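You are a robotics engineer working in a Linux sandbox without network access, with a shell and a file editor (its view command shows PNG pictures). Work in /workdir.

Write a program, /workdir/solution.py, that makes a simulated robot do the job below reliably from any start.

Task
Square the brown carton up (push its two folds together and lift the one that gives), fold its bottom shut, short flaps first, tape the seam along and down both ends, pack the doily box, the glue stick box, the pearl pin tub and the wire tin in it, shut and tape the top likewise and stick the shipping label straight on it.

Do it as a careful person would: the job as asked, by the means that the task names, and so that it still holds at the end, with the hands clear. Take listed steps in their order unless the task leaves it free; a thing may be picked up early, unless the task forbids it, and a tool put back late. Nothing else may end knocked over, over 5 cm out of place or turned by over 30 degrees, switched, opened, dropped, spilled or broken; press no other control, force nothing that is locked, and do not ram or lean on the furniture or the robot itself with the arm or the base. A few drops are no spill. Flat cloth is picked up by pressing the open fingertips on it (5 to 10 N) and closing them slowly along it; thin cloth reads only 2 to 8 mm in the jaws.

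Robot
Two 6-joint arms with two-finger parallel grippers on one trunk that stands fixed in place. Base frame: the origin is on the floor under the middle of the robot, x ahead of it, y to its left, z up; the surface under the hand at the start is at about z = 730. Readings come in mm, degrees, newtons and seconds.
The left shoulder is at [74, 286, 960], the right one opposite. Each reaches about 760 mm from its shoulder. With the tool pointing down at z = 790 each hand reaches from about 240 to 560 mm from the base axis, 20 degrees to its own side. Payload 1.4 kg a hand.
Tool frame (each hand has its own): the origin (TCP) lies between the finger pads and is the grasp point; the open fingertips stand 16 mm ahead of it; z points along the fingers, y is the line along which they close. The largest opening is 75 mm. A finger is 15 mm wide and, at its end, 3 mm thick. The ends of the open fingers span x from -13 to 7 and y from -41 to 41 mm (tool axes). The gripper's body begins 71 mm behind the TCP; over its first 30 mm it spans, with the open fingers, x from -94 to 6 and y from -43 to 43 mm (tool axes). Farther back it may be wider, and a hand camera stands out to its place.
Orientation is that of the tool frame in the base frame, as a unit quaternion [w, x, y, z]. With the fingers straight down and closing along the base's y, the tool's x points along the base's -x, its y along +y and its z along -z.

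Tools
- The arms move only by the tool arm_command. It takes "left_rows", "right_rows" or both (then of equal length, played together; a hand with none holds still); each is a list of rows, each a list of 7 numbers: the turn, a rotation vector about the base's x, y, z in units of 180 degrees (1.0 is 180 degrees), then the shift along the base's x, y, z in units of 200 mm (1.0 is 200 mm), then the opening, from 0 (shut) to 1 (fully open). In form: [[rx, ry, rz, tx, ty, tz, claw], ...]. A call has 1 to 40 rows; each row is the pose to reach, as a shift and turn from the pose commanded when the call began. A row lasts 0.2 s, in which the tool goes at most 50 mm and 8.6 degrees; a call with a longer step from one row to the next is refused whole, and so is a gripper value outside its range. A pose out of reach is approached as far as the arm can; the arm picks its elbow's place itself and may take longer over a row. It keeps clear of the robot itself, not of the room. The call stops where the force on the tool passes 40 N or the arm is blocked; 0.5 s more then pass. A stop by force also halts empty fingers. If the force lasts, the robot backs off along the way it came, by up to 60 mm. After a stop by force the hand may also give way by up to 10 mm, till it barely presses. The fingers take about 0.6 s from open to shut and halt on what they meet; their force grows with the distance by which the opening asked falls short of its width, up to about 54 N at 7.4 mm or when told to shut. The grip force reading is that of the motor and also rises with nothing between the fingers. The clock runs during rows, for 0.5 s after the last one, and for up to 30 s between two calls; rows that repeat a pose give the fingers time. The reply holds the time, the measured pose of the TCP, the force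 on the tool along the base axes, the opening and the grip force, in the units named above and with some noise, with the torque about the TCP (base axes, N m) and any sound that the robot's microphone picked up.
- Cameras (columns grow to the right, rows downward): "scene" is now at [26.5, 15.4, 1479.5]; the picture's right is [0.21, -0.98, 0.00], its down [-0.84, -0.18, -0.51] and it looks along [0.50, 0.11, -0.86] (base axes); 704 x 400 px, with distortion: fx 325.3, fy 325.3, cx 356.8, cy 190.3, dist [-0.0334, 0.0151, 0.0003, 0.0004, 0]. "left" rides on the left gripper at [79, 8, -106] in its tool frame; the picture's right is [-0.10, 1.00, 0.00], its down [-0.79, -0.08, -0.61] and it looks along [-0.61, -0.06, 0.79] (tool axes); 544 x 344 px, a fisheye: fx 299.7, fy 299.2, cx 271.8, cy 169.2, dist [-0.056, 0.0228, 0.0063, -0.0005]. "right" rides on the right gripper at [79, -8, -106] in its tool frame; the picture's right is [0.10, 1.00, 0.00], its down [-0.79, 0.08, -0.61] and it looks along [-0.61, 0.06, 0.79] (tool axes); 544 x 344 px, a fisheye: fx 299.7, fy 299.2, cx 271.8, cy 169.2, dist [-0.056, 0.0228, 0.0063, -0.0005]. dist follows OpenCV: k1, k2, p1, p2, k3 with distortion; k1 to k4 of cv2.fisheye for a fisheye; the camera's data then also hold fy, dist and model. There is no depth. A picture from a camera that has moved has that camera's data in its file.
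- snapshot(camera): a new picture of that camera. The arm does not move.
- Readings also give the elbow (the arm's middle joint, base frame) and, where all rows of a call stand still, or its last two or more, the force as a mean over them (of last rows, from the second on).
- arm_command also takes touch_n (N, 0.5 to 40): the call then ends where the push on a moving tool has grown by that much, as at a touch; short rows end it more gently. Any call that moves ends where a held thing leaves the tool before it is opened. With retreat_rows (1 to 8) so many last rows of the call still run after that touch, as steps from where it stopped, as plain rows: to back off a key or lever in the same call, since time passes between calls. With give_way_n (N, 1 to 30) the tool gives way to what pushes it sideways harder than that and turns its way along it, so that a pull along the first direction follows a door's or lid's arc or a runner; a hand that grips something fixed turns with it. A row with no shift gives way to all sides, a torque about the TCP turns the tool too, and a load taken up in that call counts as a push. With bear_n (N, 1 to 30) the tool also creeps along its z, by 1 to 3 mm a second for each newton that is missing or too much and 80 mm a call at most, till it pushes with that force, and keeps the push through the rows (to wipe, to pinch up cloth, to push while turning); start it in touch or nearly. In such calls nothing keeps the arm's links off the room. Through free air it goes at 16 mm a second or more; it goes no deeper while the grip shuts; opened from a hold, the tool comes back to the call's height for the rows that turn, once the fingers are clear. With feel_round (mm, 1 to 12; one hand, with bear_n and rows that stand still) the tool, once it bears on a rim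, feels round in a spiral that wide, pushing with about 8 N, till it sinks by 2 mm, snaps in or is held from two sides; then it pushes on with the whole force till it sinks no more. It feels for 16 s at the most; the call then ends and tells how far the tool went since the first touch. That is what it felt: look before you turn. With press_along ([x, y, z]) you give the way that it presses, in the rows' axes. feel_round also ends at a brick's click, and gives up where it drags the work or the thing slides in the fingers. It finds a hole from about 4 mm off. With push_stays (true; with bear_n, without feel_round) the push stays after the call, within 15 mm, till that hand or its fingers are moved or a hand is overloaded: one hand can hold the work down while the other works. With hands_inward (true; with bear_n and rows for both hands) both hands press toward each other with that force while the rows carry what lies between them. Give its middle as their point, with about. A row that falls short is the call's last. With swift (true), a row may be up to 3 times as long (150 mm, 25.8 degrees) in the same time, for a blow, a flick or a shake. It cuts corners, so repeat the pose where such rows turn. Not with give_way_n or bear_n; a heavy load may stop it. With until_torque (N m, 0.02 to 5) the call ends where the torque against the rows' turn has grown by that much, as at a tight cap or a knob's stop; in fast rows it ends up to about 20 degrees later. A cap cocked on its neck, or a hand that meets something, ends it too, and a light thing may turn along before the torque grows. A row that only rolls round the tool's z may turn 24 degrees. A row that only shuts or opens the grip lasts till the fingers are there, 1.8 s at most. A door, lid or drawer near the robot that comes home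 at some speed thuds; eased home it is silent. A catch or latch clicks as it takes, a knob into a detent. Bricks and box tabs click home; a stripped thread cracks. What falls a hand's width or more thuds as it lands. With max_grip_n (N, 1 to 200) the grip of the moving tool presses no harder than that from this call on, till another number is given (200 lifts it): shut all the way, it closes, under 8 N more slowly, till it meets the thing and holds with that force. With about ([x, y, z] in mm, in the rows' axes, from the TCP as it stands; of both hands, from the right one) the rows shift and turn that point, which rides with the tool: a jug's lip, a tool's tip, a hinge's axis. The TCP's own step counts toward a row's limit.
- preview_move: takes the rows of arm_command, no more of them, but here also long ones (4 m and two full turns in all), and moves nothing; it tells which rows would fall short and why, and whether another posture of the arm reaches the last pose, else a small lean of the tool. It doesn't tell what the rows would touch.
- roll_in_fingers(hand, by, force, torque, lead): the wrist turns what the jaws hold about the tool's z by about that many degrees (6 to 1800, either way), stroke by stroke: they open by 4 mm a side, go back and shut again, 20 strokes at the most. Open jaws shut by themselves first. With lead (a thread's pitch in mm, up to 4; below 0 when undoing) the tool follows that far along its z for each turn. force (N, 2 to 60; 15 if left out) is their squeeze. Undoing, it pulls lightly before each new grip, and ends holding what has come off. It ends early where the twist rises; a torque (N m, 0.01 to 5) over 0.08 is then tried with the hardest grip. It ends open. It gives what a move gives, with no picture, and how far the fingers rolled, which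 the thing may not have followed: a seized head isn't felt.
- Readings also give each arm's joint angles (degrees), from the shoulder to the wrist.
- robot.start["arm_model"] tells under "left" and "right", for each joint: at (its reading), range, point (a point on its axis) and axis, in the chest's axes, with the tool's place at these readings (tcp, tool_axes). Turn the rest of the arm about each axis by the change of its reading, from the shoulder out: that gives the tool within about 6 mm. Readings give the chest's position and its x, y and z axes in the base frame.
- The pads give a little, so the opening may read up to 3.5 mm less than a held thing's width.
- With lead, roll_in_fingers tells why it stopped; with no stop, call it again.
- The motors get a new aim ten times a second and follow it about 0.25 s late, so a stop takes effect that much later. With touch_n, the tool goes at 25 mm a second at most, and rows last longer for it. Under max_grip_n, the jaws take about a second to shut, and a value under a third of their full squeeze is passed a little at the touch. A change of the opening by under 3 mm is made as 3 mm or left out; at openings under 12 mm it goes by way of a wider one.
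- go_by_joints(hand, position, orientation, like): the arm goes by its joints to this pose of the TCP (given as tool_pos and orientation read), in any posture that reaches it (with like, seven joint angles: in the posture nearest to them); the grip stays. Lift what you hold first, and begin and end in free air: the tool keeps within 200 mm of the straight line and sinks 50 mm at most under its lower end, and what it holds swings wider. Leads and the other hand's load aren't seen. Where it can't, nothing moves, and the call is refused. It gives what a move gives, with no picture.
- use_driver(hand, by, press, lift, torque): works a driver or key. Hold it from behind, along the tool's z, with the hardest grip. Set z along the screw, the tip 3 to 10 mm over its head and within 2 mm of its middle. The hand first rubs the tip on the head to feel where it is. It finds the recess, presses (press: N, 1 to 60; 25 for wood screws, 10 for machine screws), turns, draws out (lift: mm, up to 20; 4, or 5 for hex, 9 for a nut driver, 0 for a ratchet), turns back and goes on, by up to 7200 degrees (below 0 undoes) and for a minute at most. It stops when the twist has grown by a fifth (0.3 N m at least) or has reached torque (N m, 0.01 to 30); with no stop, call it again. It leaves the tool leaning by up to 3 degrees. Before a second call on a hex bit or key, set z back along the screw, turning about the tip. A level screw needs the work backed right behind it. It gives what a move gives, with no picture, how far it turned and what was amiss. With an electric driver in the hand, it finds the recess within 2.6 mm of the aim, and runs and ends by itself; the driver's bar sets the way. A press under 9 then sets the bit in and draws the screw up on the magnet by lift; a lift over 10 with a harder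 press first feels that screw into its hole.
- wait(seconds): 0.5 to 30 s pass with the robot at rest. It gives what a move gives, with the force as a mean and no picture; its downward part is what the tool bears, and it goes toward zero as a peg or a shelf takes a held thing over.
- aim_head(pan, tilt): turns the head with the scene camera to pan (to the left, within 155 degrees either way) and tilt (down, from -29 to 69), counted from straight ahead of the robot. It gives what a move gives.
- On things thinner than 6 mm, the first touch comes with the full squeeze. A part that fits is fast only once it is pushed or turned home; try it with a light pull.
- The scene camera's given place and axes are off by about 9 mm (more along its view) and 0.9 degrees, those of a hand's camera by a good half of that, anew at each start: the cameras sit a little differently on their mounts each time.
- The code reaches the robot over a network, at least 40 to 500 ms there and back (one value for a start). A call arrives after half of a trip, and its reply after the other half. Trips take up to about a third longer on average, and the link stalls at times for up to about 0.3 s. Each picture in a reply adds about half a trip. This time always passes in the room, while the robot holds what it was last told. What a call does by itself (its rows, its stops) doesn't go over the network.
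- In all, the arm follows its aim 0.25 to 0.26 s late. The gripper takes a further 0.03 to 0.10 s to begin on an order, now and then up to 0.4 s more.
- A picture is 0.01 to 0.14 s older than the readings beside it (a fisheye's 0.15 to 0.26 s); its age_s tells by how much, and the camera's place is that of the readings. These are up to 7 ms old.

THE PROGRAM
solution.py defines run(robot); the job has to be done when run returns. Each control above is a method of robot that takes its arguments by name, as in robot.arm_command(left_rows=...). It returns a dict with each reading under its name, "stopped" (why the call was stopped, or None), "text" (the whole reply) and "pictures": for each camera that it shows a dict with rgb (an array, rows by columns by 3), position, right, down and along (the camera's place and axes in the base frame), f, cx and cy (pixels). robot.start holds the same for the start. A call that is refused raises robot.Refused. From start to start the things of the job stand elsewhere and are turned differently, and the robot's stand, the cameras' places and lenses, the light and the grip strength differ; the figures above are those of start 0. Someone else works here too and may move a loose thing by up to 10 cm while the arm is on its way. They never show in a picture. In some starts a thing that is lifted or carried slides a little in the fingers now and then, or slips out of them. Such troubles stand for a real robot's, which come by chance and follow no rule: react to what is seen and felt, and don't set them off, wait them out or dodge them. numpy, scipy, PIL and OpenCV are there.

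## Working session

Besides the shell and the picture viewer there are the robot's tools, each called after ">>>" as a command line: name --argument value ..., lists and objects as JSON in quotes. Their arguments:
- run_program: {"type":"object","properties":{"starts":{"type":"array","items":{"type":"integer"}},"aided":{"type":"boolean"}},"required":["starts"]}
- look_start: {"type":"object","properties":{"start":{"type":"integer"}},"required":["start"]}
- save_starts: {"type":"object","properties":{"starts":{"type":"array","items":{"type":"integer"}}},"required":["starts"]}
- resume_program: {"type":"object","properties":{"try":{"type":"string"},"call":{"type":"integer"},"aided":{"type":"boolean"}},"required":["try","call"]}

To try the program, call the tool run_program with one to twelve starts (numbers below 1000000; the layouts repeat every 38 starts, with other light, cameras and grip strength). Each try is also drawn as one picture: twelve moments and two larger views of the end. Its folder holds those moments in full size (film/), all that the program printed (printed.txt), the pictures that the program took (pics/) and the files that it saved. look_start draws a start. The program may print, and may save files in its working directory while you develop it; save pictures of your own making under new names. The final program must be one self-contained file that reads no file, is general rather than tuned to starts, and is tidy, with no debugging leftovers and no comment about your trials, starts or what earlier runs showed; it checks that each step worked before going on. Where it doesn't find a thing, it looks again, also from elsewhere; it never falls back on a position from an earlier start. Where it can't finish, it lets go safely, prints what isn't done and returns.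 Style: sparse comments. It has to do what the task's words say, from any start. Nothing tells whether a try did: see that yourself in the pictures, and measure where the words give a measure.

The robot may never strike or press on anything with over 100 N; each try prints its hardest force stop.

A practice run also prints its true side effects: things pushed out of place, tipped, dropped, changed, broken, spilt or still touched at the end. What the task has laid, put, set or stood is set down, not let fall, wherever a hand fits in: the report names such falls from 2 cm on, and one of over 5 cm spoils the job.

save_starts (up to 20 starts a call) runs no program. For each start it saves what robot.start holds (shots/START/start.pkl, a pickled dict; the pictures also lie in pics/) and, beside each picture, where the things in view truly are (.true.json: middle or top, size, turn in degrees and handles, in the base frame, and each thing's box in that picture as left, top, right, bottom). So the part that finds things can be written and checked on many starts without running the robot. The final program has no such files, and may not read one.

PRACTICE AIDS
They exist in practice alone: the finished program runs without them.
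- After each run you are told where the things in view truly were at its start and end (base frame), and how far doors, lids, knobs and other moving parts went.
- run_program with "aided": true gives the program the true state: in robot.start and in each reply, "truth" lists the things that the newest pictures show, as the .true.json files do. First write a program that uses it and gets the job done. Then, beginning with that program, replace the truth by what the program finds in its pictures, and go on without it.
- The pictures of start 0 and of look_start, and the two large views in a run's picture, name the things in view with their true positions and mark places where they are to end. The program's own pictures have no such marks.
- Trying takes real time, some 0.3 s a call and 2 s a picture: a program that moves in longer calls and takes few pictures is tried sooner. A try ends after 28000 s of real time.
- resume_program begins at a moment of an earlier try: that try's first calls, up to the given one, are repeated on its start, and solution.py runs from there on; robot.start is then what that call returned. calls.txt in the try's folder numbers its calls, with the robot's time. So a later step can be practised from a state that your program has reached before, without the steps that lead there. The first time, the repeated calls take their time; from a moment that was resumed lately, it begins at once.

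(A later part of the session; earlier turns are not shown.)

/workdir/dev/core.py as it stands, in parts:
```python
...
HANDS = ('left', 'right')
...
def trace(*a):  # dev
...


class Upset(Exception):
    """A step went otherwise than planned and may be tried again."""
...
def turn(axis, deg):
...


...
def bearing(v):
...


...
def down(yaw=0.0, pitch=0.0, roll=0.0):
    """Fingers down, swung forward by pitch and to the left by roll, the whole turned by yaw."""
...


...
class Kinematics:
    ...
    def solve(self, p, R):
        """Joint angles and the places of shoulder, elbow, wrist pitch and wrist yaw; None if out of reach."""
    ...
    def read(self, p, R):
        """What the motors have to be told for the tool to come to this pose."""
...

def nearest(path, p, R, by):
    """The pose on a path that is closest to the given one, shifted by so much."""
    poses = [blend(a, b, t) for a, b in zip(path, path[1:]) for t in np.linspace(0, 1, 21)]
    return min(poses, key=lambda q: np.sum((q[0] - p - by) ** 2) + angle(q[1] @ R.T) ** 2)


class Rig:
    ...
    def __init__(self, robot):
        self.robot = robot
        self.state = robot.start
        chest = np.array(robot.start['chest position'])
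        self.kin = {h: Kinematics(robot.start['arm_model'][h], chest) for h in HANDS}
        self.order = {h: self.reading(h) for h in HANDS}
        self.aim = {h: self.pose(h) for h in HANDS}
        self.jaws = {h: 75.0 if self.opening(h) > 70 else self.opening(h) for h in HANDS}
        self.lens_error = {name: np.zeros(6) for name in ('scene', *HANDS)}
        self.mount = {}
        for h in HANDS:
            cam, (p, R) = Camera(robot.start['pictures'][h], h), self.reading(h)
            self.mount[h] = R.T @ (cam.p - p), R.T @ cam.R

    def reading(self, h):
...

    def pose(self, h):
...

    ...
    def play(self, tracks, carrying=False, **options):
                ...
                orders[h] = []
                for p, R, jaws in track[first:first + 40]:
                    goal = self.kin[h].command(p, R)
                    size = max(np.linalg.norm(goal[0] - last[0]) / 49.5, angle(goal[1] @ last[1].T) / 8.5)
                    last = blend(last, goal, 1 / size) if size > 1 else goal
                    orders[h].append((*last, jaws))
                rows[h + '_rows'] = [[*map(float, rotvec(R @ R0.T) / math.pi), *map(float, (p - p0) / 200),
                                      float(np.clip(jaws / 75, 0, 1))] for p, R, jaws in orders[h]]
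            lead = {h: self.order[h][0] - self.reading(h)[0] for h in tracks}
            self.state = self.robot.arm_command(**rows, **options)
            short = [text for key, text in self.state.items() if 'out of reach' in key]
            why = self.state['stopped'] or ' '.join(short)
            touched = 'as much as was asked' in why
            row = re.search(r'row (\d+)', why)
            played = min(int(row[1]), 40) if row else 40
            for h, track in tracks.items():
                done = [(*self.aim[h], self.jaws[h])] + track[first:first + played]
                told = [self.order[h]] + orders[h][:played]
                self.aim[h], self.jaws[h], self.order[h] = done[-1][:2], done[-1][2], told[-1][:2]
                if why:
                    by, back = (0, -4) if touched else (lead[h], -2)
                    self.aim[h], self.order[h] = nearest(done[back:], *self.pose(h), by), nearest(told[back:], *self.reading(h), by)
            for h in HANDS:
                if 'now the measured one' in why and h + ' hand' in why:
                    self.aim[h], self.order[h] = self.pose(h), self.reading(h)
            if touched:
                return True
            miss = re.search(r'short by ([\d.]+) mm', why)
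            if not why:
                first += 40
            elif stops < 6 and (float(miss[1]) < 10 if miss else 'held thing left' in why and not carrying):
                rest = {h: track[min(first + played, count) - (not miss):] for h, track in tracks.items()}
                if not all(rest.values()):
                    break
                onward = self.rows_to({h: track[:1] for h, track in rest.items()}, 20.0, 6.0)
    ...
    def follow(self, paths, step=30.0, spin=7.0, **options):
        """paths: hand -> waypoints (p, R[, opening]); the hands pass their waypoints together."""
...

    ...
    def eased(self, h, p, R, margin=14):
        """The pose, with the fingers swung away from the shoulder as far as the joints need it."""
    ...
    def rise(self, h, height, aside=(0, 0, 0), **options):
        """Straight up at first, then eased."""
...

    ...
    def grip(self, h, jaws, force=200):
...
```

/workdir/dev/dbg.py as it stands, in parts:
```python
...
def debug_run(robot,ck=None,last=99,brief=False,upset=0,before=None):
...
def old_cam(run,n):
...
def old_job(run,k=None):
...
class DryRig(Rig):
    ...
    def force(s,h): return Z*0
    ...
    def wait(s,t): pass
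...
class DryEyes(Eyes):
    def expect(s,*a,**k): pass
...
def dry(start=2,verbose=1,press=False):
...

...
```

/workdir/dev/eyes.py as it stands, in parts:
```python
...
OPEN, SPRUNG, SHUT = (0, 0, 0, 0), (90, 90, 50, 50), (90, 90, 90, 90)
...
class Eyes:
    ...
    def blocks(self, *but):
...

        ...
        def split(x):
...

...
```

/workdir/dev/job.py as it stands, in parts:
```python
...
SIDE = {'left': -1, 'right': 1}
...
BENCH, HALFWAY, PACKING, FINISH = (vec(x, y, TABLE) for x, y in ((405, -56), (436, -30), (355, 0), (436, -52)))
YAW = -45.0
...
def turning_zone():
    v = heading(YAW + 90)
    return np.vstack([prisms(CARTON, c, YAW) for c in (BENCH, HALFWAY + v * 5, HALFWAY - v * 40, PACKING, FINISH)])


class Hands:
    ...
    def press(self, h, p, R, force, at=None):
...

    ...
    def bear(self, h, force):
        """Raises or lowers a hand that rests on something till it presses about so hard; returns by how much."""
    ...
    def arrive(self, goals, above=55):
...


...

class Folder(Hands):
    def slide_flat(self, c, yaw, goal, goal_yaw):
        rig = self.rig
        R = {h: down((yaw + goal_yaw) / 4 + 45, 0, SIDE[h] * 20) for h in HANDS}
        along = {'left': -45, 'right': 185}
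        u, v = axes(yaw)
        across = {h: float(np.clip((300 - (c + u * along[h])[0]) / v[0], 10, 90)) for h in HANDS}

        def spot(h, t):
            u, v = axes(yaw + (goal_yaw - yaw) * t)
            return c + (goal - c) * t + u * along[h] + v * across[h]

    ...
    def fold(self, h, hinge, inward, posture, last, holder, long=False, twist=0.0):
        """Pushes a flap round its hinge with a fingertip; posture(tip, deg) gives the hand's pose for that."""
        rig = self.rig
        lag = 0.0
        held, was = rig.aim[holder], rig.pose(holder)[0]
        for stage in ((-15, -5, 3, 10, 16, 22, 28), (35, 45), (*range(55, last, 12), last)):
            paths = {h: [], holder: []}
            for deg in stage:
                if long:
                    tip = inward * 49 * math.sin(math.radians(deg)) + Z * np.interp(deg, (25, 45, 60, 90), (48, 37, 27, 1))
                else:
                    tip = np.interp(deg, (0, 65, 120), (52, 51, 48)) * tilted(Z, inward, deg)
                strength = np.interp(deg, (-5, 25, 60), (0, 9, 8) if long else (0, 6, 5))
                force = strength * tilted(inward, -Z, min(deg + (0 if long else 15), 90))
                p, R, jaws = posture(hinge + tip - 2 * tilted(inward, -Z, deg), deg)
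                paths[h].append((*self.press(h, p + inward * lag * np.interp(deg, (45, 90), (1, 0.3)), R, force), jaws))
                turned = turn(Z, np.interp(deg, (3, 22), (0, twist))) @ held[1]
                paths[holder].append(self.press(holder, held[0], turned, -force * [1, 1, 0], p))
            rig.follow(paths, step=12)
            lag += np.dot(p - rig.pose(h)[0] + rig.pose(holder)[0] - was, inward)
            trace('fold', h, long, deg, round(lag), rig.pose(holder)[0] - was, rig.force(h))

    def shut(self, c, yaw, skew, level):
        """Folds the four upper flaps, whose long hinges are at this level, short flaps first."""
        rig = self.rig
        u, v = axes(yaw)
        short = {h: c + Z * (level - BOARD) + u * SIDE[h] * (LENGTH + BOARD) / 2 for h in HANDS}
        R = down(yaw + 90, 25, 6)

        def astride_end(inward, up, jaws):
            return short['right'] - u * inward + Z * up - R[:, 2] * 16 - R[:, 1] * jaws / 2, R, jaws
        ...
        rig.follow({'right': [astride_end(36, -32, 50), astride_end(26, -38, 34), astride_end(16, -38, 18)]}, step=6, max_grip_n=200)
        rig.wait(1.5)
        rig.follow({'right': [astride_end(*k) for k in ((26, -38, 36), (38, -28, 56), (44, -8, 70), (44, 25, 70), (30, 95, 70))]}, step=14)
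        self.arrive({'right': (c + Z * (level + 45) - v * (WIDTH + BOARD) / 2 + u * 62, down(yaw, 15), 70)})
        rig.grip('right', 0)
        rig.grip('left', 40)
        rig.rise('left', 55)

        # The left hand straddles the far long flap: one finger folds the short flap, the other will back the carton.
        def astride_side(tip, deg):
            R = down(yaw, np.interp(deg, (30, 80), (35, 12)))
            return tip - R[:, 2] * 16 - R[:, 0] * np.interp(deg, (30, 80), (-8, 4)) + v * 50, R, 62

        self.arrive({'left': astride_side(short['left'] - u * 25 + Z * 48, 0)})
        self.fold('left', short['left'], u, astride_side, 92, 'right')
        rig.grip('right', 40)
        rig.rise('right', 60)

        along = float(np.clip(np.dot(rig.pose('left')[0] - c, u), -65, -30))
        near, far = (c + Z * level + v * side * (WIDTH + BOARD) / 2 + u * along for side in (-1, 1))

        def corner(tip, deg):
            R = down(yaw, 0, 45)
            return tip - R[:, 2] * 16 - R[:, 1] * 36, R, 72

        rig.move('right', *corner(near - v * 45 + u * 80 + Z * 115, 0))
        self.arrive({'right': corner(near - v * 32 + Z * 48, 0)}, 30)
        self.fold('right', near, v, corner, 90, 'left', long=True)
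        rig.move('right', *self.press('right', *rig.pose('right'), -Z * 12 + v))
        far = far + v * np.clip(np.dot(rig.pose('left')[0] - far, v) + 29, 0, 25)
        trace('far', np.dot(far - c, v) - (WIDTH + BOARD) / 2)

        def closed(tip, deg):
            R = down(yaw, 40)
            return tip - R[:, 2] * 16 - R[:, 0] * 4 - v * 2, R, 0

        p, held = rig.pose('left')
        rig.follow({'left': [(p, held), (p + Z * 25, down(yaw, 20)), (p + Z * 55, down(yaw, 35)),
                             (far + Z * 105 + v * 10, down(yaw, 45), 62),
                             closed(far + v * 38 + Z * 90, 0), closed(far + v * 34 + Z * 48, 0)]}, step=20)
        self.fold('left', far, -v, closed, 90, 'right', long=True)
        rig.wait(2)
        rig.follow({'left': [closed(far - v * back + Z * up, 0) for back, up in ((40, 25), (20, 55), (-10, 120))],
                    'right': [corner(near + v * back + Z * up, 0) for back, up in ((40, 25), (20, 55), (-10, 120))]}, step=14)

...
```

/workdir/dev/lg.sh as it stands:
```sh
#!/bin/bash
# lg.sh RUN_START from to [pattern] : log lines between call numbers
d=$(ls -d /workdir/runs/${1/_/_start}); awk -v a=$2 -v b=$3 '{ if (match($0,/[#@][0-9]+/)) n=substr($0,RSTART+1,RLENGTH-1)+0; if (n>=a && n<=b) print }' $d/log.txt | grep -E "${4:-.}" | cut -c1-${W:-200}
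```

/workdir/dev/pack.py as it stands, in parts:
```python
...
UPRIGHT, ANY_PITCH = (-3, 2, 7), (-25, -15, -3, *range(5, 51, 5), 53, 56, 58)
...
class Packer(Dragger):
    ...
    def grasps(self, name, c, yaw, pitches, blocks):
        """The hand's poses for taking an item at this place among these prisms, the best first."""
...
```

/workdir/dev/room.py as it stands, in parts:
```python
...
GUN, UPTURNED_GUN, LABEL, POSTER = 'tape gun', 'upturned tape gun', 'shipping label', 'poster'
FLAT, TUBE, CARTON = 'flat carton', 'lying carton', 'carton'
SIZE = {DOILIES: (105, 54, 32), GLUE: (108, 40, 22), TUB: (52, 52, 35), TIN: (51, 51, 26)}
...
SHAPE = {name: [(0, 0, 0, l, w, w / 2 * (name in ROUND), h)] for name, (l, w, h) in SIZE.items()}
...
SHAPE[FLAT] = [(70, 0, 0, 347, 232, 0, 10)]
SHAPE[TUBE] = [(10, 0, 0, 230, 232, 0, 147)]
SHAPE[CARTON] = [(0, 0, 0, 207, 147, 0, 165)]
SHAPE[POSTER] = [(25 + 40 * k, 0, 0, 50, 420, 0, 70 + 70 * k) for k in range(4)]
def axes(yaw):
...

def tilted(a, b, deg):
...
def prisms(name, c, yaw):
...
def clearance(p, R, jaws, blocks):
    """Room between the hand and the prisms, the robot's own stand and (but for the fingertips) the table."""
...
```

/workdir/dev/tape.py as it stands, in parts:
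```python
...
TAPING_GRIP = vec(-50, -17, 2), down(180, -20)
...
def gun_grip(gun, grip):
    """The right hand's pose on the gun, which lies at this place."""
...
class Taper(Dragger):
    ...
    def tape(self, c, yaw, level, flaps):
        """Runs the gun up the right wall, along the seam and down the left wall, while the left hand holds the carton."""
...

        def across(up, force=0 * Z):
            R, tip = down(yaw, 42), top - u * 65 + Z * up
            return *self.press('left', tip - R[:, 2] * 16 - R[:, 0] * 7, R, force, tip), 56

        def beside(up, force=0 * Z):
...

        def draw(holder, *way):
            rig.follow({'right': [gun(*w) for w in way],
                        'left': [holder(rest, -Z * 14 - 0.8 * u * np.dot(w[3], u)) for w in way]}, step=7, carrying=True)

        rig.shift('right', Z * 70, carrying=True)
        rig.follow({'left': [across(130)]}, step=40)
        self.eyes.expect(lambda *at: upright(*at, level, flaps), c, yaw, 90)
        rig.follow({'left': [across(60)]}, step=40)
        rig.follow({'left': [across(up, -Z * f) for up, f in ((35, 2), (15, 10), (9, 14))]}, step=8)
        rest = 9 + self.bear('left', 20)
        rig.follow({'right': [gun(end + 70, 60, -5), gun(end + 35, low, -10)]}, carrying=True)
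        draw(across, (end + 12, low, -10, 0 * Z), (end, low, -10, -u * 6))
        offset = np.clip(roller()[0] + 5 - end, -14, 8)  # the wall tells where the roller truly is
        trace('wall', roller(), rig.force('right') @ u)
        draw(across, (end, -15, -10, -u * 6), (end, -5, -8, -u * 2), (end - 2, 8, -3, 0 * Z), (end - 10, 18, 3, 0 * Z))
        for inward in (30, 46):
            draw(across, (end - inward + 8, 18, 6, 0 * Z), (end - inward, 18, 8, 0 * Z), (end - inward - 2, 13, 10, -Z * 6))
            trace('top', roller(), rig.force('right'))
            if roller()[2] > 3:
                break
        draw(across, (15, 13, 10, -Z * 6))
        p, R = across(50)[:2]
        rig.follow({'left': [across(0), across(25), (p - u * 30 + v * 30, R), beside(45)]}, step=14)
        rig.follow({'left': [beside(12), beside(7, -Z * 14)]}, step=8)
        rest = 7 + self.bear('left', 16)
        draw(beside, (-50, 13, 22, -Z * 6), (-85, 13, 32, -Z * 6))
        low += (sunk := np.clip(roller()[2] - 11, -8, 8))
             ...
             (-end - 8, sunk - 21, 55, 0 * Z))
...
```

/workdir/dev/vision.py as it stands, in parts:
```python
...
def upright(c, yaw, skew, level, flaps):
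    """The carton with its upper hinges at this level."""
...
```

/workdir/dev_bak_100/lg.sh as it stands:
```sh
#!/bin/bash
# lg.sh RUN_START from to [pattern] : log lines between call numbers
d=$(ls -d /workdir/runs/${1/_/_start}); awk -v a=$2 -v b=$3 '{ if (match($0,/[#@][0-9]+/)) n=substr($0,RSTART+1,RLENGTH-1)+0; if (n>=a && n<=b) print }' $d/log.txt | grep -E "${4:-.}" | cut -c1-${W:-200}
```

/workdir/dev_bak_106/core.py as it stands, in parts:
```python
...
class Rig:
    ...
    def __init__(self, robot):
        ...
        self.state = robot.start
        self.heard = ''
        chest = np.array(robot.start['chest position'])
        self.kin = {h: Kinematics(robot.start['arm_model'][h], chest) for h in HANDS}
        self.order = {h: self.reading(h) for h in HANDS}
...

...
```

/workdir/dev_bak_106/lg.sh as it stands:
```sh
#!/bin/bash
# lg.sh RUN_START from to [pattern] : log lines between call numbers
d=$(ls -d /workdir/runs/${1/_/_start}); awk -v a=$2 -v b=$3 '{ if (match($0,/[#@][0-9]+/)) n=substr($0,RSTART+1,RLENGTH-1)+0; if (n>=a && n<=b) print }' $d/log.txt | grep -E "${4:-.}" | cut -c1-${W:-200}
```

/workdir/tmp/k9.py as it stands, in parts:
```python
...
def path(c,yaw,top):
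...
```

```bash
cd /workdir/dev; W=190 ./lg.sh 111_24 360 378 | grep -v anchor; python3 - <<'E'
import glob,re
for f in sorted(glob.glob('/workdir/runs/1[01]*/log.txt')):
    L=open(f).read().split('\n'); out=[]
    for i,l in enumerate(L):
        if '~ wall' in l:
            s=''
            for m in L[i:i+70]:
                if 'HEARD' in m: s+=''.join(w[0] for w in re.findall('rip|snap|thud',m))
                elif 'draw:' in m: s+='.'
                elif 'tape:' in m and s[-1]!='|': s+='|'
                if 'park_gun' in m: break
            out.append(s)
    if out: print(f.split('/')[-2],out)
E
echo; for f in ../runs/1[01]*/log.txt; do grep -hE "^== (3|11) " $f | (grep -m1 "^== 3" | grep -oE "(bbf|fbf)=-?[0-9]+"; ) ; grep -hE "^== 11 " $f | grep -oE "(btf|ftf)=-?[0-9]+"; done | sort | uniq -c; grep -h "~ fold right False 45" ../runs/1[01]*/log.txt | awk '{print $6}' | sort -n | paste -sd' '; for k in "right False 28" "right False 110" "left False 28" "left False 45" "left False 92" "right True 28" "right True 90" "left True 28" "left True 90"; do echo $k: $(grep -h "~ fold $k" ../runs/1[01]*/log.txt | awk '{print $6}' | sort -n | paste -sd' '); done
```

```text
@360 carton [365.2  -4.1] -44.6 skew 91.8 [-0.5  3.5  1.   4. ] agree 0.88 err [5.8 1.8] 0.4 -0.7 | c[408, 47, 777] y-45 t90 bbf=90 fbf=90 lbf=90 lw=88 rbf=90 0.1s
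@361 locate glue stick box worth 0.94 [313.7 209.4 115.6] err [1.7 1.4] -0.4 0.0s
  #362 take:54<pack:234  L [320.  190.3 806.5] F[-2.5  7.1 23.4] o75.1   
  #363 view:36<confirm:113 {'seconds': 0.5} L [319.8 189.9 805.9] F[-2.9  8.  23.1] o75.1 R [ 266.8 -444.2  999.2] F[ 0.3 -0.2  0.5] o0.0   
@364 confirm glue stick box  err [1.5 1.4] -0.2
  #365 take:59<pack:234 {'touch_n': 12} L [318.9 178.9 801.2] F[-1.9  3.6 12.5] o61.7  stopped in row 4 (left hand): touch [line] 
  #366 take:59<pack:234 {'touch_n': 12} L [323.2 168.5 797.7] F[1.3 0.1 1.7] o61.7  stopped in row 4 (left hand): touch [line] 
  #367 take:59<pack:234 {'touch_n': 12} L [324.4 163.9 795.4] F[0.4 0.5 1.4] o61.7  stopped in row 3 (left hand): touch [line] 
  #368 take:59<pack:234 {'touch_n': 12} L [327.4 157.7 793.3] F[-0.2  0.3  0.9] o61.7  stopped in row 3 (left hand): touch [line] 
!! #368 Upset the hand met something over the glue stick box take:62<pack:234
  #369 withdraw:26<attempt:18 {'seconds': 1.5} L [327.7 157.8 793.3] F[-0.4  0.   0.9] o61.7 R [ 266.8 -444.4  999.2] F[-0.9  0.6 -0.2] o0.0   
  #370 withdraw:37<attempt:18 {'max_grip_n': 200} L [340.3 115.1 794.2] F[-1.4  0.6  0.6] o73.4 R [ 266.7 -444.2  999.2] F[ 0.7 -0.3 -0.2] o12.1   
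  #371 withdraw:38<attempt:18  L [338.5 125.3 846.1] F[-0.3  0.2 -1.3] o73.4 R [ 266.7 -444.2  999.2] F[-0.6 -0.8  0.4] o12.1   
  #372 withdraw:40<attempt:18  L [ 290.4  364.3 1004.7] F[-0.6 -0.7  0. ] o73.4   
@374 carton [374.5 -22.1] -46.1 skew 91.9 [1.  3.5 1.  5. ] agree 0.89 err [5.9 1. ] 0.9 -0.5 | c[419, 28, 777] y-47 t90 bbf=90 fbf=90 lbf=90 lw=88 rbf=90 0.1s
  #375 go:304<carry:310  L [279.   78.  966.6] F[0.3 0.4 1. ] o0.0 R [ 461.4 -128.3  967.2] F[-2.2  0.2 -0.3] o0.0   
@376 expect [-2.8 -0.6  0.6] c[419, 28, 777] y-47 t90 bbf=90 fbf=90 lbf=90 lw=88 rbf=90
  #377 go:304<carry:312  L [283.1  72.2 794.8] F[-0.6  1.5  1.7] o0.0 R [ 456.4 -120.6  798.7] F[-0.4 -0.2  2. ] o0.0   
  #378 go:304<carry:313  L [300.3  57.1 796.8] F[-5.   7.6  1.5] o0.0 R [ 440.8 -103.2  798.2] F[ 3.5 -6.4  1.6] o0.0   
110_start14 ['r.r.rr.|rrr.r.r.r...s...|', 'r.r.r.|rrrr.r.r.r...s...|']
110_start17 ['r.r.r.|rrrr..r.r..s....|', 'r.r.rr.|rrrr..r.r...s...|']
110_start18 ['r.r.rr.|rrr.r.r.r...s...|', 'r.r.rr.|rrrr.r.r.r...s...|']
110_start3 ['r.r.r.|rrrr.r.r.r..s....|', 'r.r.r.|rrr.r.r.r...s...|']
111_start19 ['r.r.r.|rrr.r.r.r...s...|', 'r.r.rr.|rrrr.r.r.r...s...|']
111_start20 ['r.r.r.|rrr.r.r.r...s...|', 'r.r.r.|rrr.r.r.r...s...|']
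111_start21 ['...|.........|', 'r.r.r.|rrr.r.r.r...s...|', 'r.r...|.sr.rs.....r.r.|s', 'r.r...s|.r.r.....sr.r.|rs|', 'r.r...|.........s|', 'r.r...|.sr.s.....r.r.|rs|t']
111_start22 ['r.r.rr.|rrrr.r.r.r...s...|', 'r.r.rr.|rrr.r.r.r...s...|']
111_start23 ['r.r.rr.|rrr.r.r.r..s....|', 'r.r.rr.|rrr.r.r.r..s....|']
111_start24 ['r.r..|s.........|', 'r.r.rr.r|rrr..r.r...s...|', 'r.r.rr.|rrr.r.r.r...s...|']
112_start24 ['......|..................|', 'r..r..rr..|rrrr....r..r......s......|']

      1 btf=6
-31 -9 -8 -7 -7 -7 -6 -6 -6 -6 -6 -6 -6 -6 -5 -5 -5 -4 -4 -4 -4 -4 -4 -4 -3 -2 -2 -2 -2 -2 -1 0 0 0 0 1 1 2 2 3 3 3 3 3 4 6 35
right False 28: -42 -10 -9 -9 -9 -9 -9 -9 -8 -7 -7 -7 -7 -6 -6 -6 -6 -5 -5 -5 -5 -5 -4 -4 -3 -3 -3 -3 -3 -2 -2 -2 -2 -1 -1 0 0 0 1 1 1 1 1 2 3 5 11
right False 110: -30 -11 -9 -8 -8 -8 -7 -7 -6 -6 -5 -5 -5 -5 -5 -5 -4 -4 -4 -4 -4 -3 -3 -3 -2 -2 -1 0 0 0 1 2 2 3 3 4 4 5 5 5 6 7 7 8 9 10 83
left False 28: -27 -8 -4 -3 -1 0 0 1 1 2 2 2 3 3 3 3 3 3 3 3 4 4 4 4 4 4 4 4 5 5 5 5 5 5 5 6 6 6 6 6 6 6 7 7 7 8 8
left False 45: -28 -8 -3 1 2 4 4 5 6 7 7 7 8 9 9 9 9 9 10 10 10 10 11 11 11 12 12 12 12 12 12 13 13 13 13 14 14 14 14 14 15 16 16 16 16 16 17
left False 92: -26 -6 6 7 15 15 16 16 18 20 20 21 21 21 22 22 22 22 23 23 23 24 24 24 25 25 25 26 26 27 27 28 28 28 28 28 28 30 30 30 30 31 31 32 33 35
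right True 28: -17 -14 -13 -12 -12 -11 -11 -10 -10 -10 -10 -9 -9 -8 -8 -7 -7 -7 -7 -7 -7 -7 -7 -7 -6 -6 -6 -6 -6 -6 -6 -6 -6 -5 -5 -5 -5 -5 -5 -5 -4 -4 -3 -3 -3 -3
right True 90: -18 -17 -15 -14 -14 -13 -12 -11 -11 -11 -11 -10 -10 -10 -10 -10 -9 -8 -8 -8 -8 -8 -8 -7 -7 -7 -7 -7 -7 -6 -6 -6 -5 -5 -5 -5 -4 -4 -3 -3 -2 -1 -1 -1 0 0
left True 28: -21 -20 -16 -13 -13 -12 -12 -11 -11 -11 -11 -11 -11 -11 -11 -11 -10 -10 -10 -10 -10 -10 -10 -10 -9 -9 -9 -9 -9 -9 -9 -8 -8 -8 -8 -8 -7 -7 -7 -7 -7 -6 -6 -5 3 3
left True 90: -17 -14 -12 -12 -12 -11 -11 -10 -10 -10 -10 -10 -9 -9 -9 -8 -8 -8 -8 -8 -8 -8 -8 -7 -7 -7 -7 -6 -6 -6 -6 -6 -6 -5 -5 -5 -4 -4 -4 -4 -2 -2 -2 5 38 43
```

```bash
cd /workdir/dev; python3 - <<'E'
from dbg import *
job=old_job('111_24',7); e=job.eyes; print({k:(v[0][:2],round(v[1])) for k,v in e.places.items()})
e.places[CARTON]=vec(365.2,-4.1,730),-44.6
for p,R in job.grasps(GLUE,vec(313.7,209.4,730),115.6,UPRIGHT,e.blocks(GLUE))[:4]:
    print(p,bearing(-R[:,0]),R[:,2],job.rig.kin['left'].solve(p,R)[0],clearance(p,R,62,e.blocks(GLUE)))
cam,rec=old_cam('111_24',364); print(rec['hands']['left'][0],rec['hands']['left'][1], job.rig.kin['left'].solve(*rec['hands']['left'][:2])[0])
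E
grep -E "^36[1-9]" ../runs/111_start24/calls.txt | cut -c1-250; W=190 ./lg.sh 111_24 378 392 | grep -v anchor;  python3 see.py 2 1.5 111_24:361:180,60,540,290 111_24:364
```

```text
{'tape gun': (array([ 453. , -457.2]), 64), 'shipping label': (array([488. , 293.1]), -116), 'poster': (array([635.1, -89.3]), 11), 'doily box': (array([332.6, 323.1]), -176), 'glue stick box': (array([313.5, 209.5]), -64), 'pearl pin tub': (array([ 569.4, -269.9]), 0), 'wire tin': (array([ 476., -304.]), -1), 'carton': (array([419.7, -62. ]), -42)}
[316.3 204.  753. ] -64.39999999999998 [ 0.1 -0.1 -1. ] [ 23.8  25.3 131.6  17.8  85.5 -40.4] 5.620424198534181
[311.5 213.9 753. ] -64.39999999999998 [ 0. -0. -1.] [ 24.2  26.9 129.7  21.9  88.7 -40.2] 8.863458314045438
[311.5 213.9 753. ] -64.39999999999998 [-0.  0. -1.] [ 26.   30.  125.5  26.8  91.9 -38.4] 4.343903171129751
[320.4 192.8 803.8] [[-0.4  0.9  0.1]
 [ 0.9  0.4 -0.2]
 [-0.2 -0.  -1. ]] [ 23.5  16.3 128.3  28.4  82.1 -40.5]
361 670.3 s snapshot
362 674.1 s arm_command
363 675.3 s wait
364 675.5 s snapshot
365 677.3 s arm_command
366 678.8 s arm_command
367 680.1 s arm_command
368 681.5 s arm_command
369 683.8 s wait
  #378 go:304<carry:313  L [300.3  57.1 796.8] F[-5.   7.6  1.5] o0.0 R [ 440.8 -103.2  798.2] F[ 3.5 -6.4  1.6] o0.0   
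  #379 go:304<carry:314  L [280.2  78.8 796.3] F[-4.5  5.1 -1.1] o0.0 R [424.3 -78.2 799.8] F[ 7.8 -6.7 -1.1] o0.0   
  #380 go:304<carry:315  L [261.9  94.6 793.7] F[ 0.4 -0.5 -2.4] o0.0 R [442.4 -96.4 798.3] F[-2.3  0.2 -0.7] o0.0   
  #381 go:304<carry:316  L [258.4  98.7 966. ] F[ 0.3 -0.4 -2.1] o0.0 R [ 445.7 -103.2  967.3] F[ 0.7  0.6 -1.2] o0.0   
  #382 standing:78<pack:228  L [ 277.6  406.3 1004.3] F[ 0.7  0.5 -0.5] o0.0 R [ 266.7 -444.2  999.2] F[ 1.7 -0.3  1.9] o0.0   
@385 carton [353.9  -4.2] -46.8 skew 91.6 [1.2 3.  0.  4.2] agree 0.88 err [4.3 1.9] 0.2 -0.8 | c[400, 45, 777] y-47 t90 bbf=90 fbf=90 lbf=90 lw=88 rbf=90 0.1s
@386 locate glue stick box worth 0.94 [313.6 209.4 116. ] err [1.6 1.4] 0.0 0.0s
  #387 take:54<pack:234  L [310.5 211.2 801. ] F[ 0.3 -0.5  0.9] o74.5   
  #388 view:36<confirm:113 {'seconds': 0.5} L [310.4 211.3 801. ] F[ 0.  -0.5  1.3] o74.5 R [ 266.7 -443.9  998.9] F[1.3 0.  0.1] o0.0   
@389 confirm glue stick box  err [2.1 2. ] 0.0
  #390 take:59<pack:234 {'touch_n': 12} L [311.5 211.3 754.8] F[-1.5 -0.5  0.3] o61.9   
  #391 take:63<pack:234 {'max_grip_n': 7} L [311.3 211.5 754.8] F[-0.2  0.3  0.2] o39.6   
  #392 take:64<pack:234 {'max_grip_n': 18} L [311.3 211.5 754.8] F[-1.1  0.1  0.2] o39.2   
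(345, 1088, 3)
```

View /workdir/tmp/a.png

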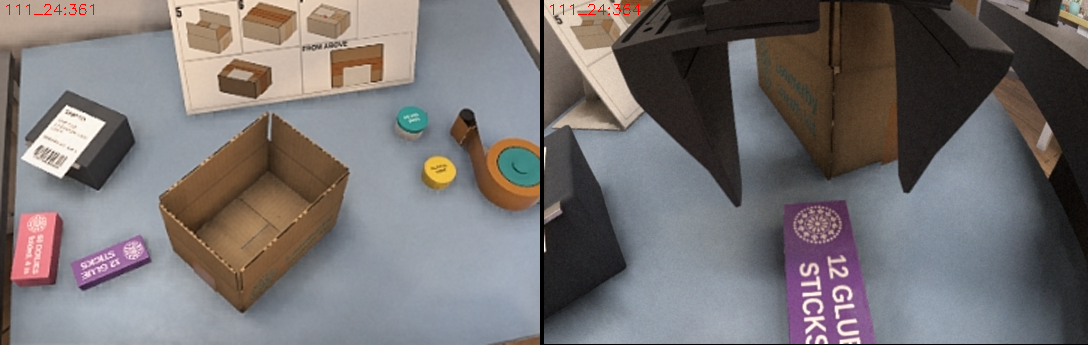

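```bash
cd /workdir/dev; cat > ../solution.py <<'E'
import sys; sys.path.insert(0,'/workdir/dev')
from dbg import *
def run(robot):
    def before(job):
        spy=job.rig.robot; rig=job.rig
        class P:
            Refused=spy.Refused
            def __getattr__(s,name):
                f=getattr(spy,name)
                if name!='arm_command': return f
                def g(**k):
                    before={h:rig.reading(h)[0] for h in HANDS}
                    r=f(**k)
                    if r['stopped'] and 'held' in r['stopped']:
                        row=int(re.search(r'row (\d+)',r['stopped'])[1]); print(r['stopped']); print(r['text'][-400:])
                        up=f(**{h+'_rows':[[0,0,0,0,0,z/200,k[h+'_rows'][0][6]] for z in (20,40,60,60,60)] for h in HANDS})
                        for h in HANDS:
                            print(h,'order0',rig.order[h][0],'read0',before[h]); print(' rows',[np.round(rig.order[h][0]+np.array(x[3:6])*200).tolist() for x in k[h+'_rows'][max(0,row-3):row+1]])
                            print(' measured',np.array(r[h+'_tool_pos']),'command found',np.array(up[h+'_tool_pos'])-Z*60)
                        raise Halt
                    return r
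                return g
        rig.robot=P()
    try: debug_run(robot,'111_21/3',last=3,before=before)
    except Halt: pass
E
grep "^== 3" ../runs/111_start21/log.txt ../runs/111_start19/log.txt
```

```text
../runs/111_start21/log.txt:== 3 folding the bottom shut call 124 t199 | c[346, -91, 846] y-45 t90 lw=77
../runs/111_start19/log.txt:== 3 folding the bottom shut call 123 t235 | c[348, -95, 846] y-45 t90 lw=78
```

>>> resume_program --try "111_start21" --call 124 --aided true

```text
start 21: the program ran to its end; ended at 266 s after 34 calls; force stops 0; side effects: none; picture: runs/113_start21/film.png
truly, at the start (base frame, mm): brown carton middle [339.0, -26.0, 732.0], turned -79.0 degrees; doily box middle [356.0, 159.0, 746.0], turned -53.0 degrees; brown carton inside top [300.0, -34.0, 803.0], turned -79.0 degrees; glue stick box middle [365.0, 272.0, 741.0], turned -28.0 degrees; pearl pin tub middle [614.0, -276.0, 747.0], turned -138.0 degrees; wire tin middle [708.0, -323.0, 743.0], turned -36.0 degrees; shipping label middle [514.0, 308.0, 805.0], turned -90.0 degrees; brown carton left top flap middle [409.0, 18.0, 738.0], turned to 0.0 degrees (shut 90.0, open 0.0); brown carton left wall middle [333.0, 3.0, 738.0], turned to 2.0 degrees (shut 90.0, open 0.0); brown carton front top flap middle [419.0, -11.0, 732.0], turned to 0.0 degrees (shut 90.0, open 0.0); label feeder middle [540.0, 308.0, 767.0], turned -90.0 degrees; brown carton left bottom flap middle [257.0, -12.0, 738.0], turned to 0.0 degrees (shut 90.0, open 0.0); brown carton front bottom flap middle [259.0, -42.0, 732.0], turned to 0.0 degrees (shut 90.0, open 0.0); teal tape gun middle [471.0, -450.0, 759.0], turned 21.0 degrees; brown carton right bottom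 flap middle [295.0, -208.0, 734.0], turned to -0.0 degrees (shut 90.0, open 0.0); brown carton back top flap middle [446.0, -148.0, 741.0], turned to 0.0 degrees (shut 90.0, open 0.0)
truly, at the end (base frame, mm): brown carton middle [362.0, -107.0, 846.0], turned -45.0 degrees; doily box middle [282.0, 210.0, 746.0], turned -23.0 degrees; brown carton inside top [412.0, -56.0, 886.0], turned -45.0 degrees; glue stick box middle [365.0, 272.0, 741.0], turned -28.0 degrees; pearl pin tub middle [614.0, -276.0, 747.0], turned -138.0 degrees; wire tin middle [708.0, -323.0, 743.0], turned -36.0 degrees; shipping label middle [514.0, 308.0, 805.0], turned -90.0 degrees; brown carton front bottom flap middle [382.0, -87.0, 914.0], turned to 52.5 degrees (shut 90.0, open 0.0); brown carton left bottom flap middle [367.0, -13.0, 889.0], turned to 88.7 degrees (shut 90.0, open 0.0); brown carton back bottom flap middle [448.0, -29.0, 915.0], turned to 50.2 degrees (shut 90.0, open 0.0); brown carton left wall middle [342.0, 14.0, 846.0], turned to 87.3 degrees (shut 90.0, open 0.0); brown carton back wall middle [467.0, -9.0, 846.0], turned to 92.7 degrees (shut 90.0, open 0.0); brown carton right bottom flap middle [463.0, -103.0, 887.0], turned to 91.8 degrees (shut 90.0, open 0.0); brown carton front top flap middle [363.0, -106.0, 765.0], turned to 1.0 degrees (shut 90.0, open 0.0); brown carton left top flap middle [342.0, 14.0, 769.0], turned to 0.0 degrees (shut 90.0, open 0.0); brown carton back top flap middle [467.0, -9.0, 765.0], turned to 0.9 degrees (shut 90.0, open 0.0)
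truly, parts that move: brown carton left top flap turns from 90 (shut) to 0 (open) degrees: 0 at the start, 0 to 0 on the way, 0 at the end; brown carton left wall turns from 90 (shut) to 0 (open) degrees: 2 at the start, 2 to 135 on the way, 87.3 at the end; brown carton front top flap turns from 90 (shut) to 0 (open) degrees: 0 at the start, 0 to 2.1 on the way, 1 at the end; brown carton left bottom flap turns from 90 (shut) to 0 (open) degrees: 0 at the start, -5.2 to 97.8 on the way, 88.7 at the end; brown carton front bottom flap turns from 90 (shut) to 0 (open) degrees: 0 at the start, -0.3 to 90.5 on the way, 52.5 at the end; brown carton right bottom flap turns from 90 (shut) to 0 (open) degrees: -0 at the start, -0 to 162.5 on the way, 91.8 at the end; brown carton back top flap turns from 90 (shut) to 0 (open) degrees: 0 at the start, 0 to 1.6 on the way, 0.9 at the end; brown carton back wall turns from 90 (shut) to 0 (open) degrees: 178 at the start, 45 to 178 on the way, 92.7 at the end
  1.2] o0.0 R [326.3 -58.7 889.5] F[ 0.2 -0.2  1.9] o71.5  stopped in row 3 (right hand): the held thing left the tool; the commanded pose is now the measured one 
stopped in row 3 (right hand): the held thing left the tool; the commanded pose is now the measured one
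ight_elbow: [64.0, -298.0, 1223.8]
left joints allow a turn about the tool's z of: [120.0, -120.0]
right joints allow a turn about the tool's z of: [30.0, -210.0]
chest position: [0.0, -0.1, 960.0]
chest axes: [[1.0, 0.0, 0.0001], [0.0, 1.0, 0.0], [-0.0001, 0.0, 1.0]]
head pan, tilt: [0.0, 60.0]
stopped in row 3 (right hand): the held thing left the tool; the commanded pose is now the measured one
left order0 [362.6  28.5 890.8] read0 [376.6  17.3 906.8]
 rows [[367.0, 27.0, 899.0], [371.0, 25.0, 907.0], [375.0, 23.0, 916.0], [379.0, 21.0, 924.0]]
 measured [379.   16.4 917.2] command found [379.9  17.2 916.5]
right order0 [305.8 -80.5 843.2] read0 [327.6 -57.6 873.8]
 rows [[309.0, -76.0, 855.0], [312.0, -72.0, 867.0], [315.0, -68.0, 879.0], [318.0, -64.0, 890.0]]
 measured [326.3 -58.7 889.5] command found [324.4 -61.9 884.5]
Traceback (most recent call last):
  File "/workdir/dev/dbg.py", line 189, in debug_run
    job.attempt(*step)
    ~~~~~~~~~~~^^^^^^^
  File "/workdir/dev/main.py", line 15, in attempt
    return step(*args)
  File "/workdir/dev/main.py", line 147, in shut_flaps
    self.shut(*self.standing(level, OPEN, goal)[:3], level)
    ~~~~~~~~~^^^^^^^^^^^^^^^^^^^^^^^^^^^^^^^^^^^^^^^^^^^^^^
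  File "/workdir/dev/job.py", line 292, in shut
    rig.follow({'left': [closed(far - v * back + Z * up, 0) for back, up in ((40, 25), (20, 55), (-10, 120))],
    ~~~~~~~~~~^^^^^^^^^^^^^^^^^^^^^^^^^^^^^^^^^^^^^^^^^^^^^^^^^^^^^^^^^^^^^^^^^^^^^^^^^^^^^^^^^^^^^^^^^^^^^^^^
  File "/workdir/dev/core.py", line 410, in follow
    return self.play(self.rows_to(paths, step, spin), **options)
           ~~~~~~~~~^^^^^^^^^^^^^^^^^^^^^^^^^^^^^^^^^^^^^^^^^^^^
  File "/workdir/dev/dbg.py", line 135, in checked
    return play(s,tracks,*a,**k)
  File "/workdir/dev/core.py", line 360, in play
    self.state = self.robot.arm_command(**rows, **options)
                 ~~~~~~~~~~~~~~~~~~~~~~^^^^^^^^^^^^^^^^^^^
  File "solution.py", line 20, in g
    raise Halt
dbg.Halt
```

```bash
cd /workdir/dev; python3 - <<'E'
s=open('core.py').read()
old=s[s.index("            lead = {h: self.order[h][0]"):s.index("            if touched:\n                return True")]
new='''            self.state = self.robot.arm_command(**rows, **options)
            self.heard += str(self.state.get('heard', ''))
            short = [text for key, text in self.state.items() if 'out of reach' in key]
            why = self.state['stopped'] or ' '.join(short)
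            touched = 'as much as was asked' in why
            row = re.search(r'row (\\d+)', why)
            played = min(int(row[1]), 40) if row else 40
            for h, track in tracks.items():
                done = [(*self.aim[h], self.jaws[h])] + track[first:first + played]
                told = [self.order[h]] + orders[h][:played]
                self.aim[h], self.jaws[h], self.order[h] = done[-1][:2], done[-1][2], told[-1][:2]
                if self.state['stopped']:
                    self.aim[h], self.order[h] = nearest(done[-4:], *self.pose(h)), nearest(told[-4:], *self.reading(h))
                    aside = self.reading(h)[0] - self.order[h][0]
                    gave_way = np.clip(aside - np.clip(aside, -7, 7), -10, 10)
                    self.aim[h], self.order[h] = ((p + gave_way, R) for p, R in (self.aim[h], self.order[h]))
                elif short:
                    self.aim[h], self.order[h] = (nearest(way[-2:], p + lead[h], R)
                                                  for way, (p, R) in ((done, self.pose(h)), (told, self.reading(h))))
            for h in HANDS:
                if 'now the measured one' in why and (h in tracks or h + ' hand' in why):
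                    self.aim[h], self.order[h] = self.pose(h), self.reading(h)
'''
s=s.replace(old,"            lead = {h: self.order[h][0] - self.reading(h)[0] for h in tracks}\n"+new)
s=s.replace('''def nearest(path, p, R, by):
    """The pose on a path that is closest to the given one, shifted by so much."""''','''def nearest(path, p, R):
    """The pose on a path that is closest to the given one."""''').replace("np.sum((q[0] - p - by) ** 2)","np.sum((q[0] - p) ** 2)")
s=s.replace("        self.mount = {}\n","        self.heard = ''\n        self.mount = {}\n")
open('core.py','w').write(s)

s=open('job.py').read()
s=s.replace("return tip - R[:, 2] * 16 - R[:, 1] * 36, R, 72","return tip - R[:, 2] * 16 - R[:, 1] * 37.5, R, 75")
s=s.replace("prisms(CARTON, c, YAW) for c in (BENCH","prisms(FOOT, c, YAW) for c in (BENCH")
open('job.py','w').write(s)
s=open('room.py').read()
s=s.replace("FLAT, TUBE, CARTON = 'flat carton', 'lying carton', 'carton'","FLAT, CARTON, FOOT = 'flat carton', 'carton', \"carton's foot\"")
s=s.replace("""SHAPE[TUBE] = [(10, 0, 0, 230, 232, 0, 147)]
SHAPE[CARTON] = [(0, 0, 0, 207, 147, 0, 165)]""","""SHAPE[FOOT] = [(0, 0, 0, 207, 147, 0, 90)]
SHAPE[CARTON] = SHAPE[FOOT] + [(0, 0, 0, 227, 167, 4, 172)]""")
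s=s.replace("SHAPE[CARTON] = SHAPE[FOOT] + [(0, 0, 0, 227, 167, 4, 172)]","SHAPE[CARTON] = [(0, 0, 0, 227, 167, 0, 172)]  # with room for its flaps to lean")
open('room.py','w').write(s)
E
grep -n "TUBE" *.py; grep -h "out of reach" ../runs/1*/log.txt | cut -c1-330 | tail -4; grep -n "out of reach" -r ../runs/1*/log.txt | wc -l
```

```text
!! #341 Upset out of reach flip_gun:118<park:162
!! #352 Stuck out of reach attempt:18
  #132 fold:239<shut:274  L [391.   28.9 916.9] F[-4.5  5.4  4.8] o60.5 R [ 403.7 -141.6  941.2] F[-1.1 -2.7  0.2] o2.6   {'left hand out of reach, approached as far as the arm can': 'row 4 (row 4: the arm would meet the other arm; short by 4.0 mm and 2.0 degrees)'}
!! #132 Upset out of reach fold:239<shut:274
42
```

```bash
cd /workdir/dev; python3 - <<'E'
s=open('job.py').read()
a=s.index("    def shut(self, c, yaw, skew, level):"); b=s.index("        # The left hand straddles the far long flap")
new='''    def crease_right(self, c, yaw, skew, level):
        """Creases the right short flap against its wall, so that it stays down by itself, and takes hold of the near long one."""
        rig = self.rig
        u, v = axes(yaw)
        short = {h: c + Z * (level - BOARD) + u * SIDE[h] * (LENGTH + BOARD) / 2 for h in HANDS}
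        R, across = down(yaw + 90, 25, 6), down(yaw, 15)

        def astride_end(inward, up, jaws):
            return short['right'] - u * inward + Z * up - R[:, 2] * 16 - R[:, 1] * jaws / 2, R, jaws

        first = {'right': astride_end(-28, 46, 70), 'left': (short['left'] + 45 * tilted(Z, -u, 6), down(yaw + skew, 20, -6), 70)}
        rig.follow({h: [(*rig.eased(h, p + Z * 70, turned), jaws)] for h, (p, turned, jaws) in first.items()}, step=40)
        self.eyes.expect(lambda *at: upright(*at, level, OPEN), c, yaw, skew)
        self.arrive({h: first[h] for h in HANDS if h == 'left' or not self.snagged})
        rig.grip('left', 0)
        if self.snagged:  # long flaps that lean inward bar the short one's way
            way = ((0, 125), (0, 60), (50, 60), (-50, 60), (0, 60), (0, 125))
            rig.follow({'right': [rig.eased('right', c + u * 55 + v * aside + Z * (level + up), across, 6) for aside, up in way]}, step=20)
            self.arrive({'right': first['right']}, 70)
        self.fold('right', short['right'], -u, lambda tip, deg: (tip - R[:, 2] * 16 + u * 38, R, 70), 110, 'left', twist=90 - skew)
        rig.follow({'right': [astride_end(36, -32, 50), astride_end(26, -38, 34), astride_end(16, -38, 18)]}, step=6, max_grip_n=200)
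        rig.wait(1.5)
        rig.follow({'right': [astride_end(*k) for k in ((26, -38, 36), (38, -28, 56), (44, -8, 70), (44, 25, 70), (30, 95, 70))]}, step=14)
        self.arrive({'right': (c + Z * (level + 45) - v * (WIDTH + BOARD) / 2 + u * 62, across, 70)})
        rig.grip('right', 0)
        rig.grip('left', 40)
        rig.rise('left', 55)

    def shut(self, c, yaw, skew, level):
        """Folds the four upper flaps, whose long hinges are at this level, short flaps first."""
        rig = self.rig
        u, v = axes(yaw)
        short = c + Z * (level - BOARD) - u * (LENGTH + BOARD) / 2
        if not self.half_shut:
            self.crease_right(c, yaw, skew, level)

'''
s=s[:a]+new+s[b:]
s=s.replace("astride_side(short['left'] - u * 25","astride_side(short - u * 25").replace("self.fold('left', short['left'], u,","self.fold('left', short, u,")
s=s.replace("""        self.fold('right', near, v, corner, 90, 'left', long=True)
""","""        self.fold('right', near, v, corner, 90, 'left', long=True)
        self.half_shut = True
""")
s=s.replace("""        rig.wait(2)
        rig.follow({'left': [closed(far""","""        rig.wait(2)
        self.half_shut = self.snagged = False
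        rig.follow({'left': [closed(far""")
s=s.replace("""class Folder(Hands):
""","""class Folder(Hands):
    snagged = half_shut = False

""")
s=s.replace("""            trace('fold', h, long, deg, round(lag), rig.pose(holder)[0] - was, rig.force(h))
""","""            trace('fold', h, long, deg, round(lag), rig.pose(holder)[0] - was, rig.force(h))
            if deg < last and lag > 27:
                self.snagged = True
                raise Upset("a flap doesn't give way")
""")
open('job.py','w').write(s)

s=open('tape.py').read()
s=s.replace("""        def across(up, force=0 * Z):
            R, tip = down(yaw, 42), top - u * 65 + Z * up
            return *self.press('left', tip - R[:, 2] * 16 - R[:, 0] * 7, R, force, tip), 56
""","""        def across(up, force=0 * Z, slant=0, aside=0):
            R, tip = turn(u, -slant) @ down(yaw, 42), top - u * 65 + v * aside + Z * up
            return *self.press('left', tip - R[:, 2] * 16 - R[:, 0] * 7, R, force, tip), 56 + slant
""")
s=s.replace("""        rig.follow({'left': [across(60)]}, step=40)
        rig.follow({'left': [across(up, -Z * f) for up, f in ((35, 2), (15, 10), (9, 14))]}, step=8)
""","""        # The far finger sweeps in from the side, so that it catches its flap however far that has sprung back.
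        rig.follow({'left': [across(up, slant=15, aside=aside) for up, aside in ((90, 22), (58, 22), (58, 0))]}, step=20)
        rig.follow({'left': [across(up, -Z * f, slant) for up, f, slant in ((35, 2, 6), (15, 10, 0), (9, 14, 0))]}, step=8)
""")
s=s.replace("""        rest = 9 + self.bear('left', 20)
""","""        rest, rig.heard = 9 + self.bear('left', 20), ''
""")
s=s.replace("""        draw(across, (15, 13, 10, -Z * 6))
""","""        draw(across, (15, 13, 10, -Z * 6))
        if 'rip' not in rig.heard:
            raise Upset("the tape doesn't unwind")
""")
open('tape.py','w').write(s)
E
cat > /tmp/t.py <<'E'
import sys; sys.path.insert(0,'/workdir/dev')
from dbg import *
for level,c in ((TALL,BENCH),(LOW,FINISH)):
    job=dry(2,1); job.snagged=True; job.rig.jaws={h:75 for h in HANDS}
    print('shut',level); job.shut(c,YAW,85,level); print(job.rig.worst)
    job=dry(2,1); job.half_shut=True; print('half'); job.shut(c,YAW,85,level); print(job.rig.worst)
    job=dry(2,1); job.hold=TAPING_GRIP; job.rig.aim['right']=gun_grip((vec(455,-420,800),64),TAPING_GRIP)
    print('tape')
    try: job.tape(c,YAW,level,SPRUNG)
    except Upset: pass
    print(job.rig.worst)
E
python3 /tmp/t.py
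```

```text
shut 161.5
   crease_right:255<shut:272 {'r': 9} gap -46 plate 169
   arrive:69<crease_right:256 {'r': 11} gap -34 plate 225
   arrive:69<crease_right:261 {'r': 18} gap 15 plate 154
[8.86669216810742, np.float64(-46.359722668810775), np.float64(53.458369439657304)]
half
[12.521791616438463, np.float64(30.569520527961807), np.float64(53.458369439657304)]
tape
[18.316283645878144, np.float64(29.135677176718133), np.float64(81.69105807986875)]
shut 92.75
   crease_right:255<shut:272 {'r': 12} gap -43 plate 179
   arrive:69<crease_right:256 {'r': 12} gap -34 plate 208
   arrive:69<crease_right:261 {'r': 24} gap 12 plate 168
[12.402325147841736, np.float64(-43.417074283787), np.float64(50.550775541957364)]
half
[12.521791616438463, np.float64(30.569520527961807), np.float64(50.550775541957364)]
tape
[18.316283645878144, np.float64(30.277264422580785), np.float64(105.77862544571764)]
```

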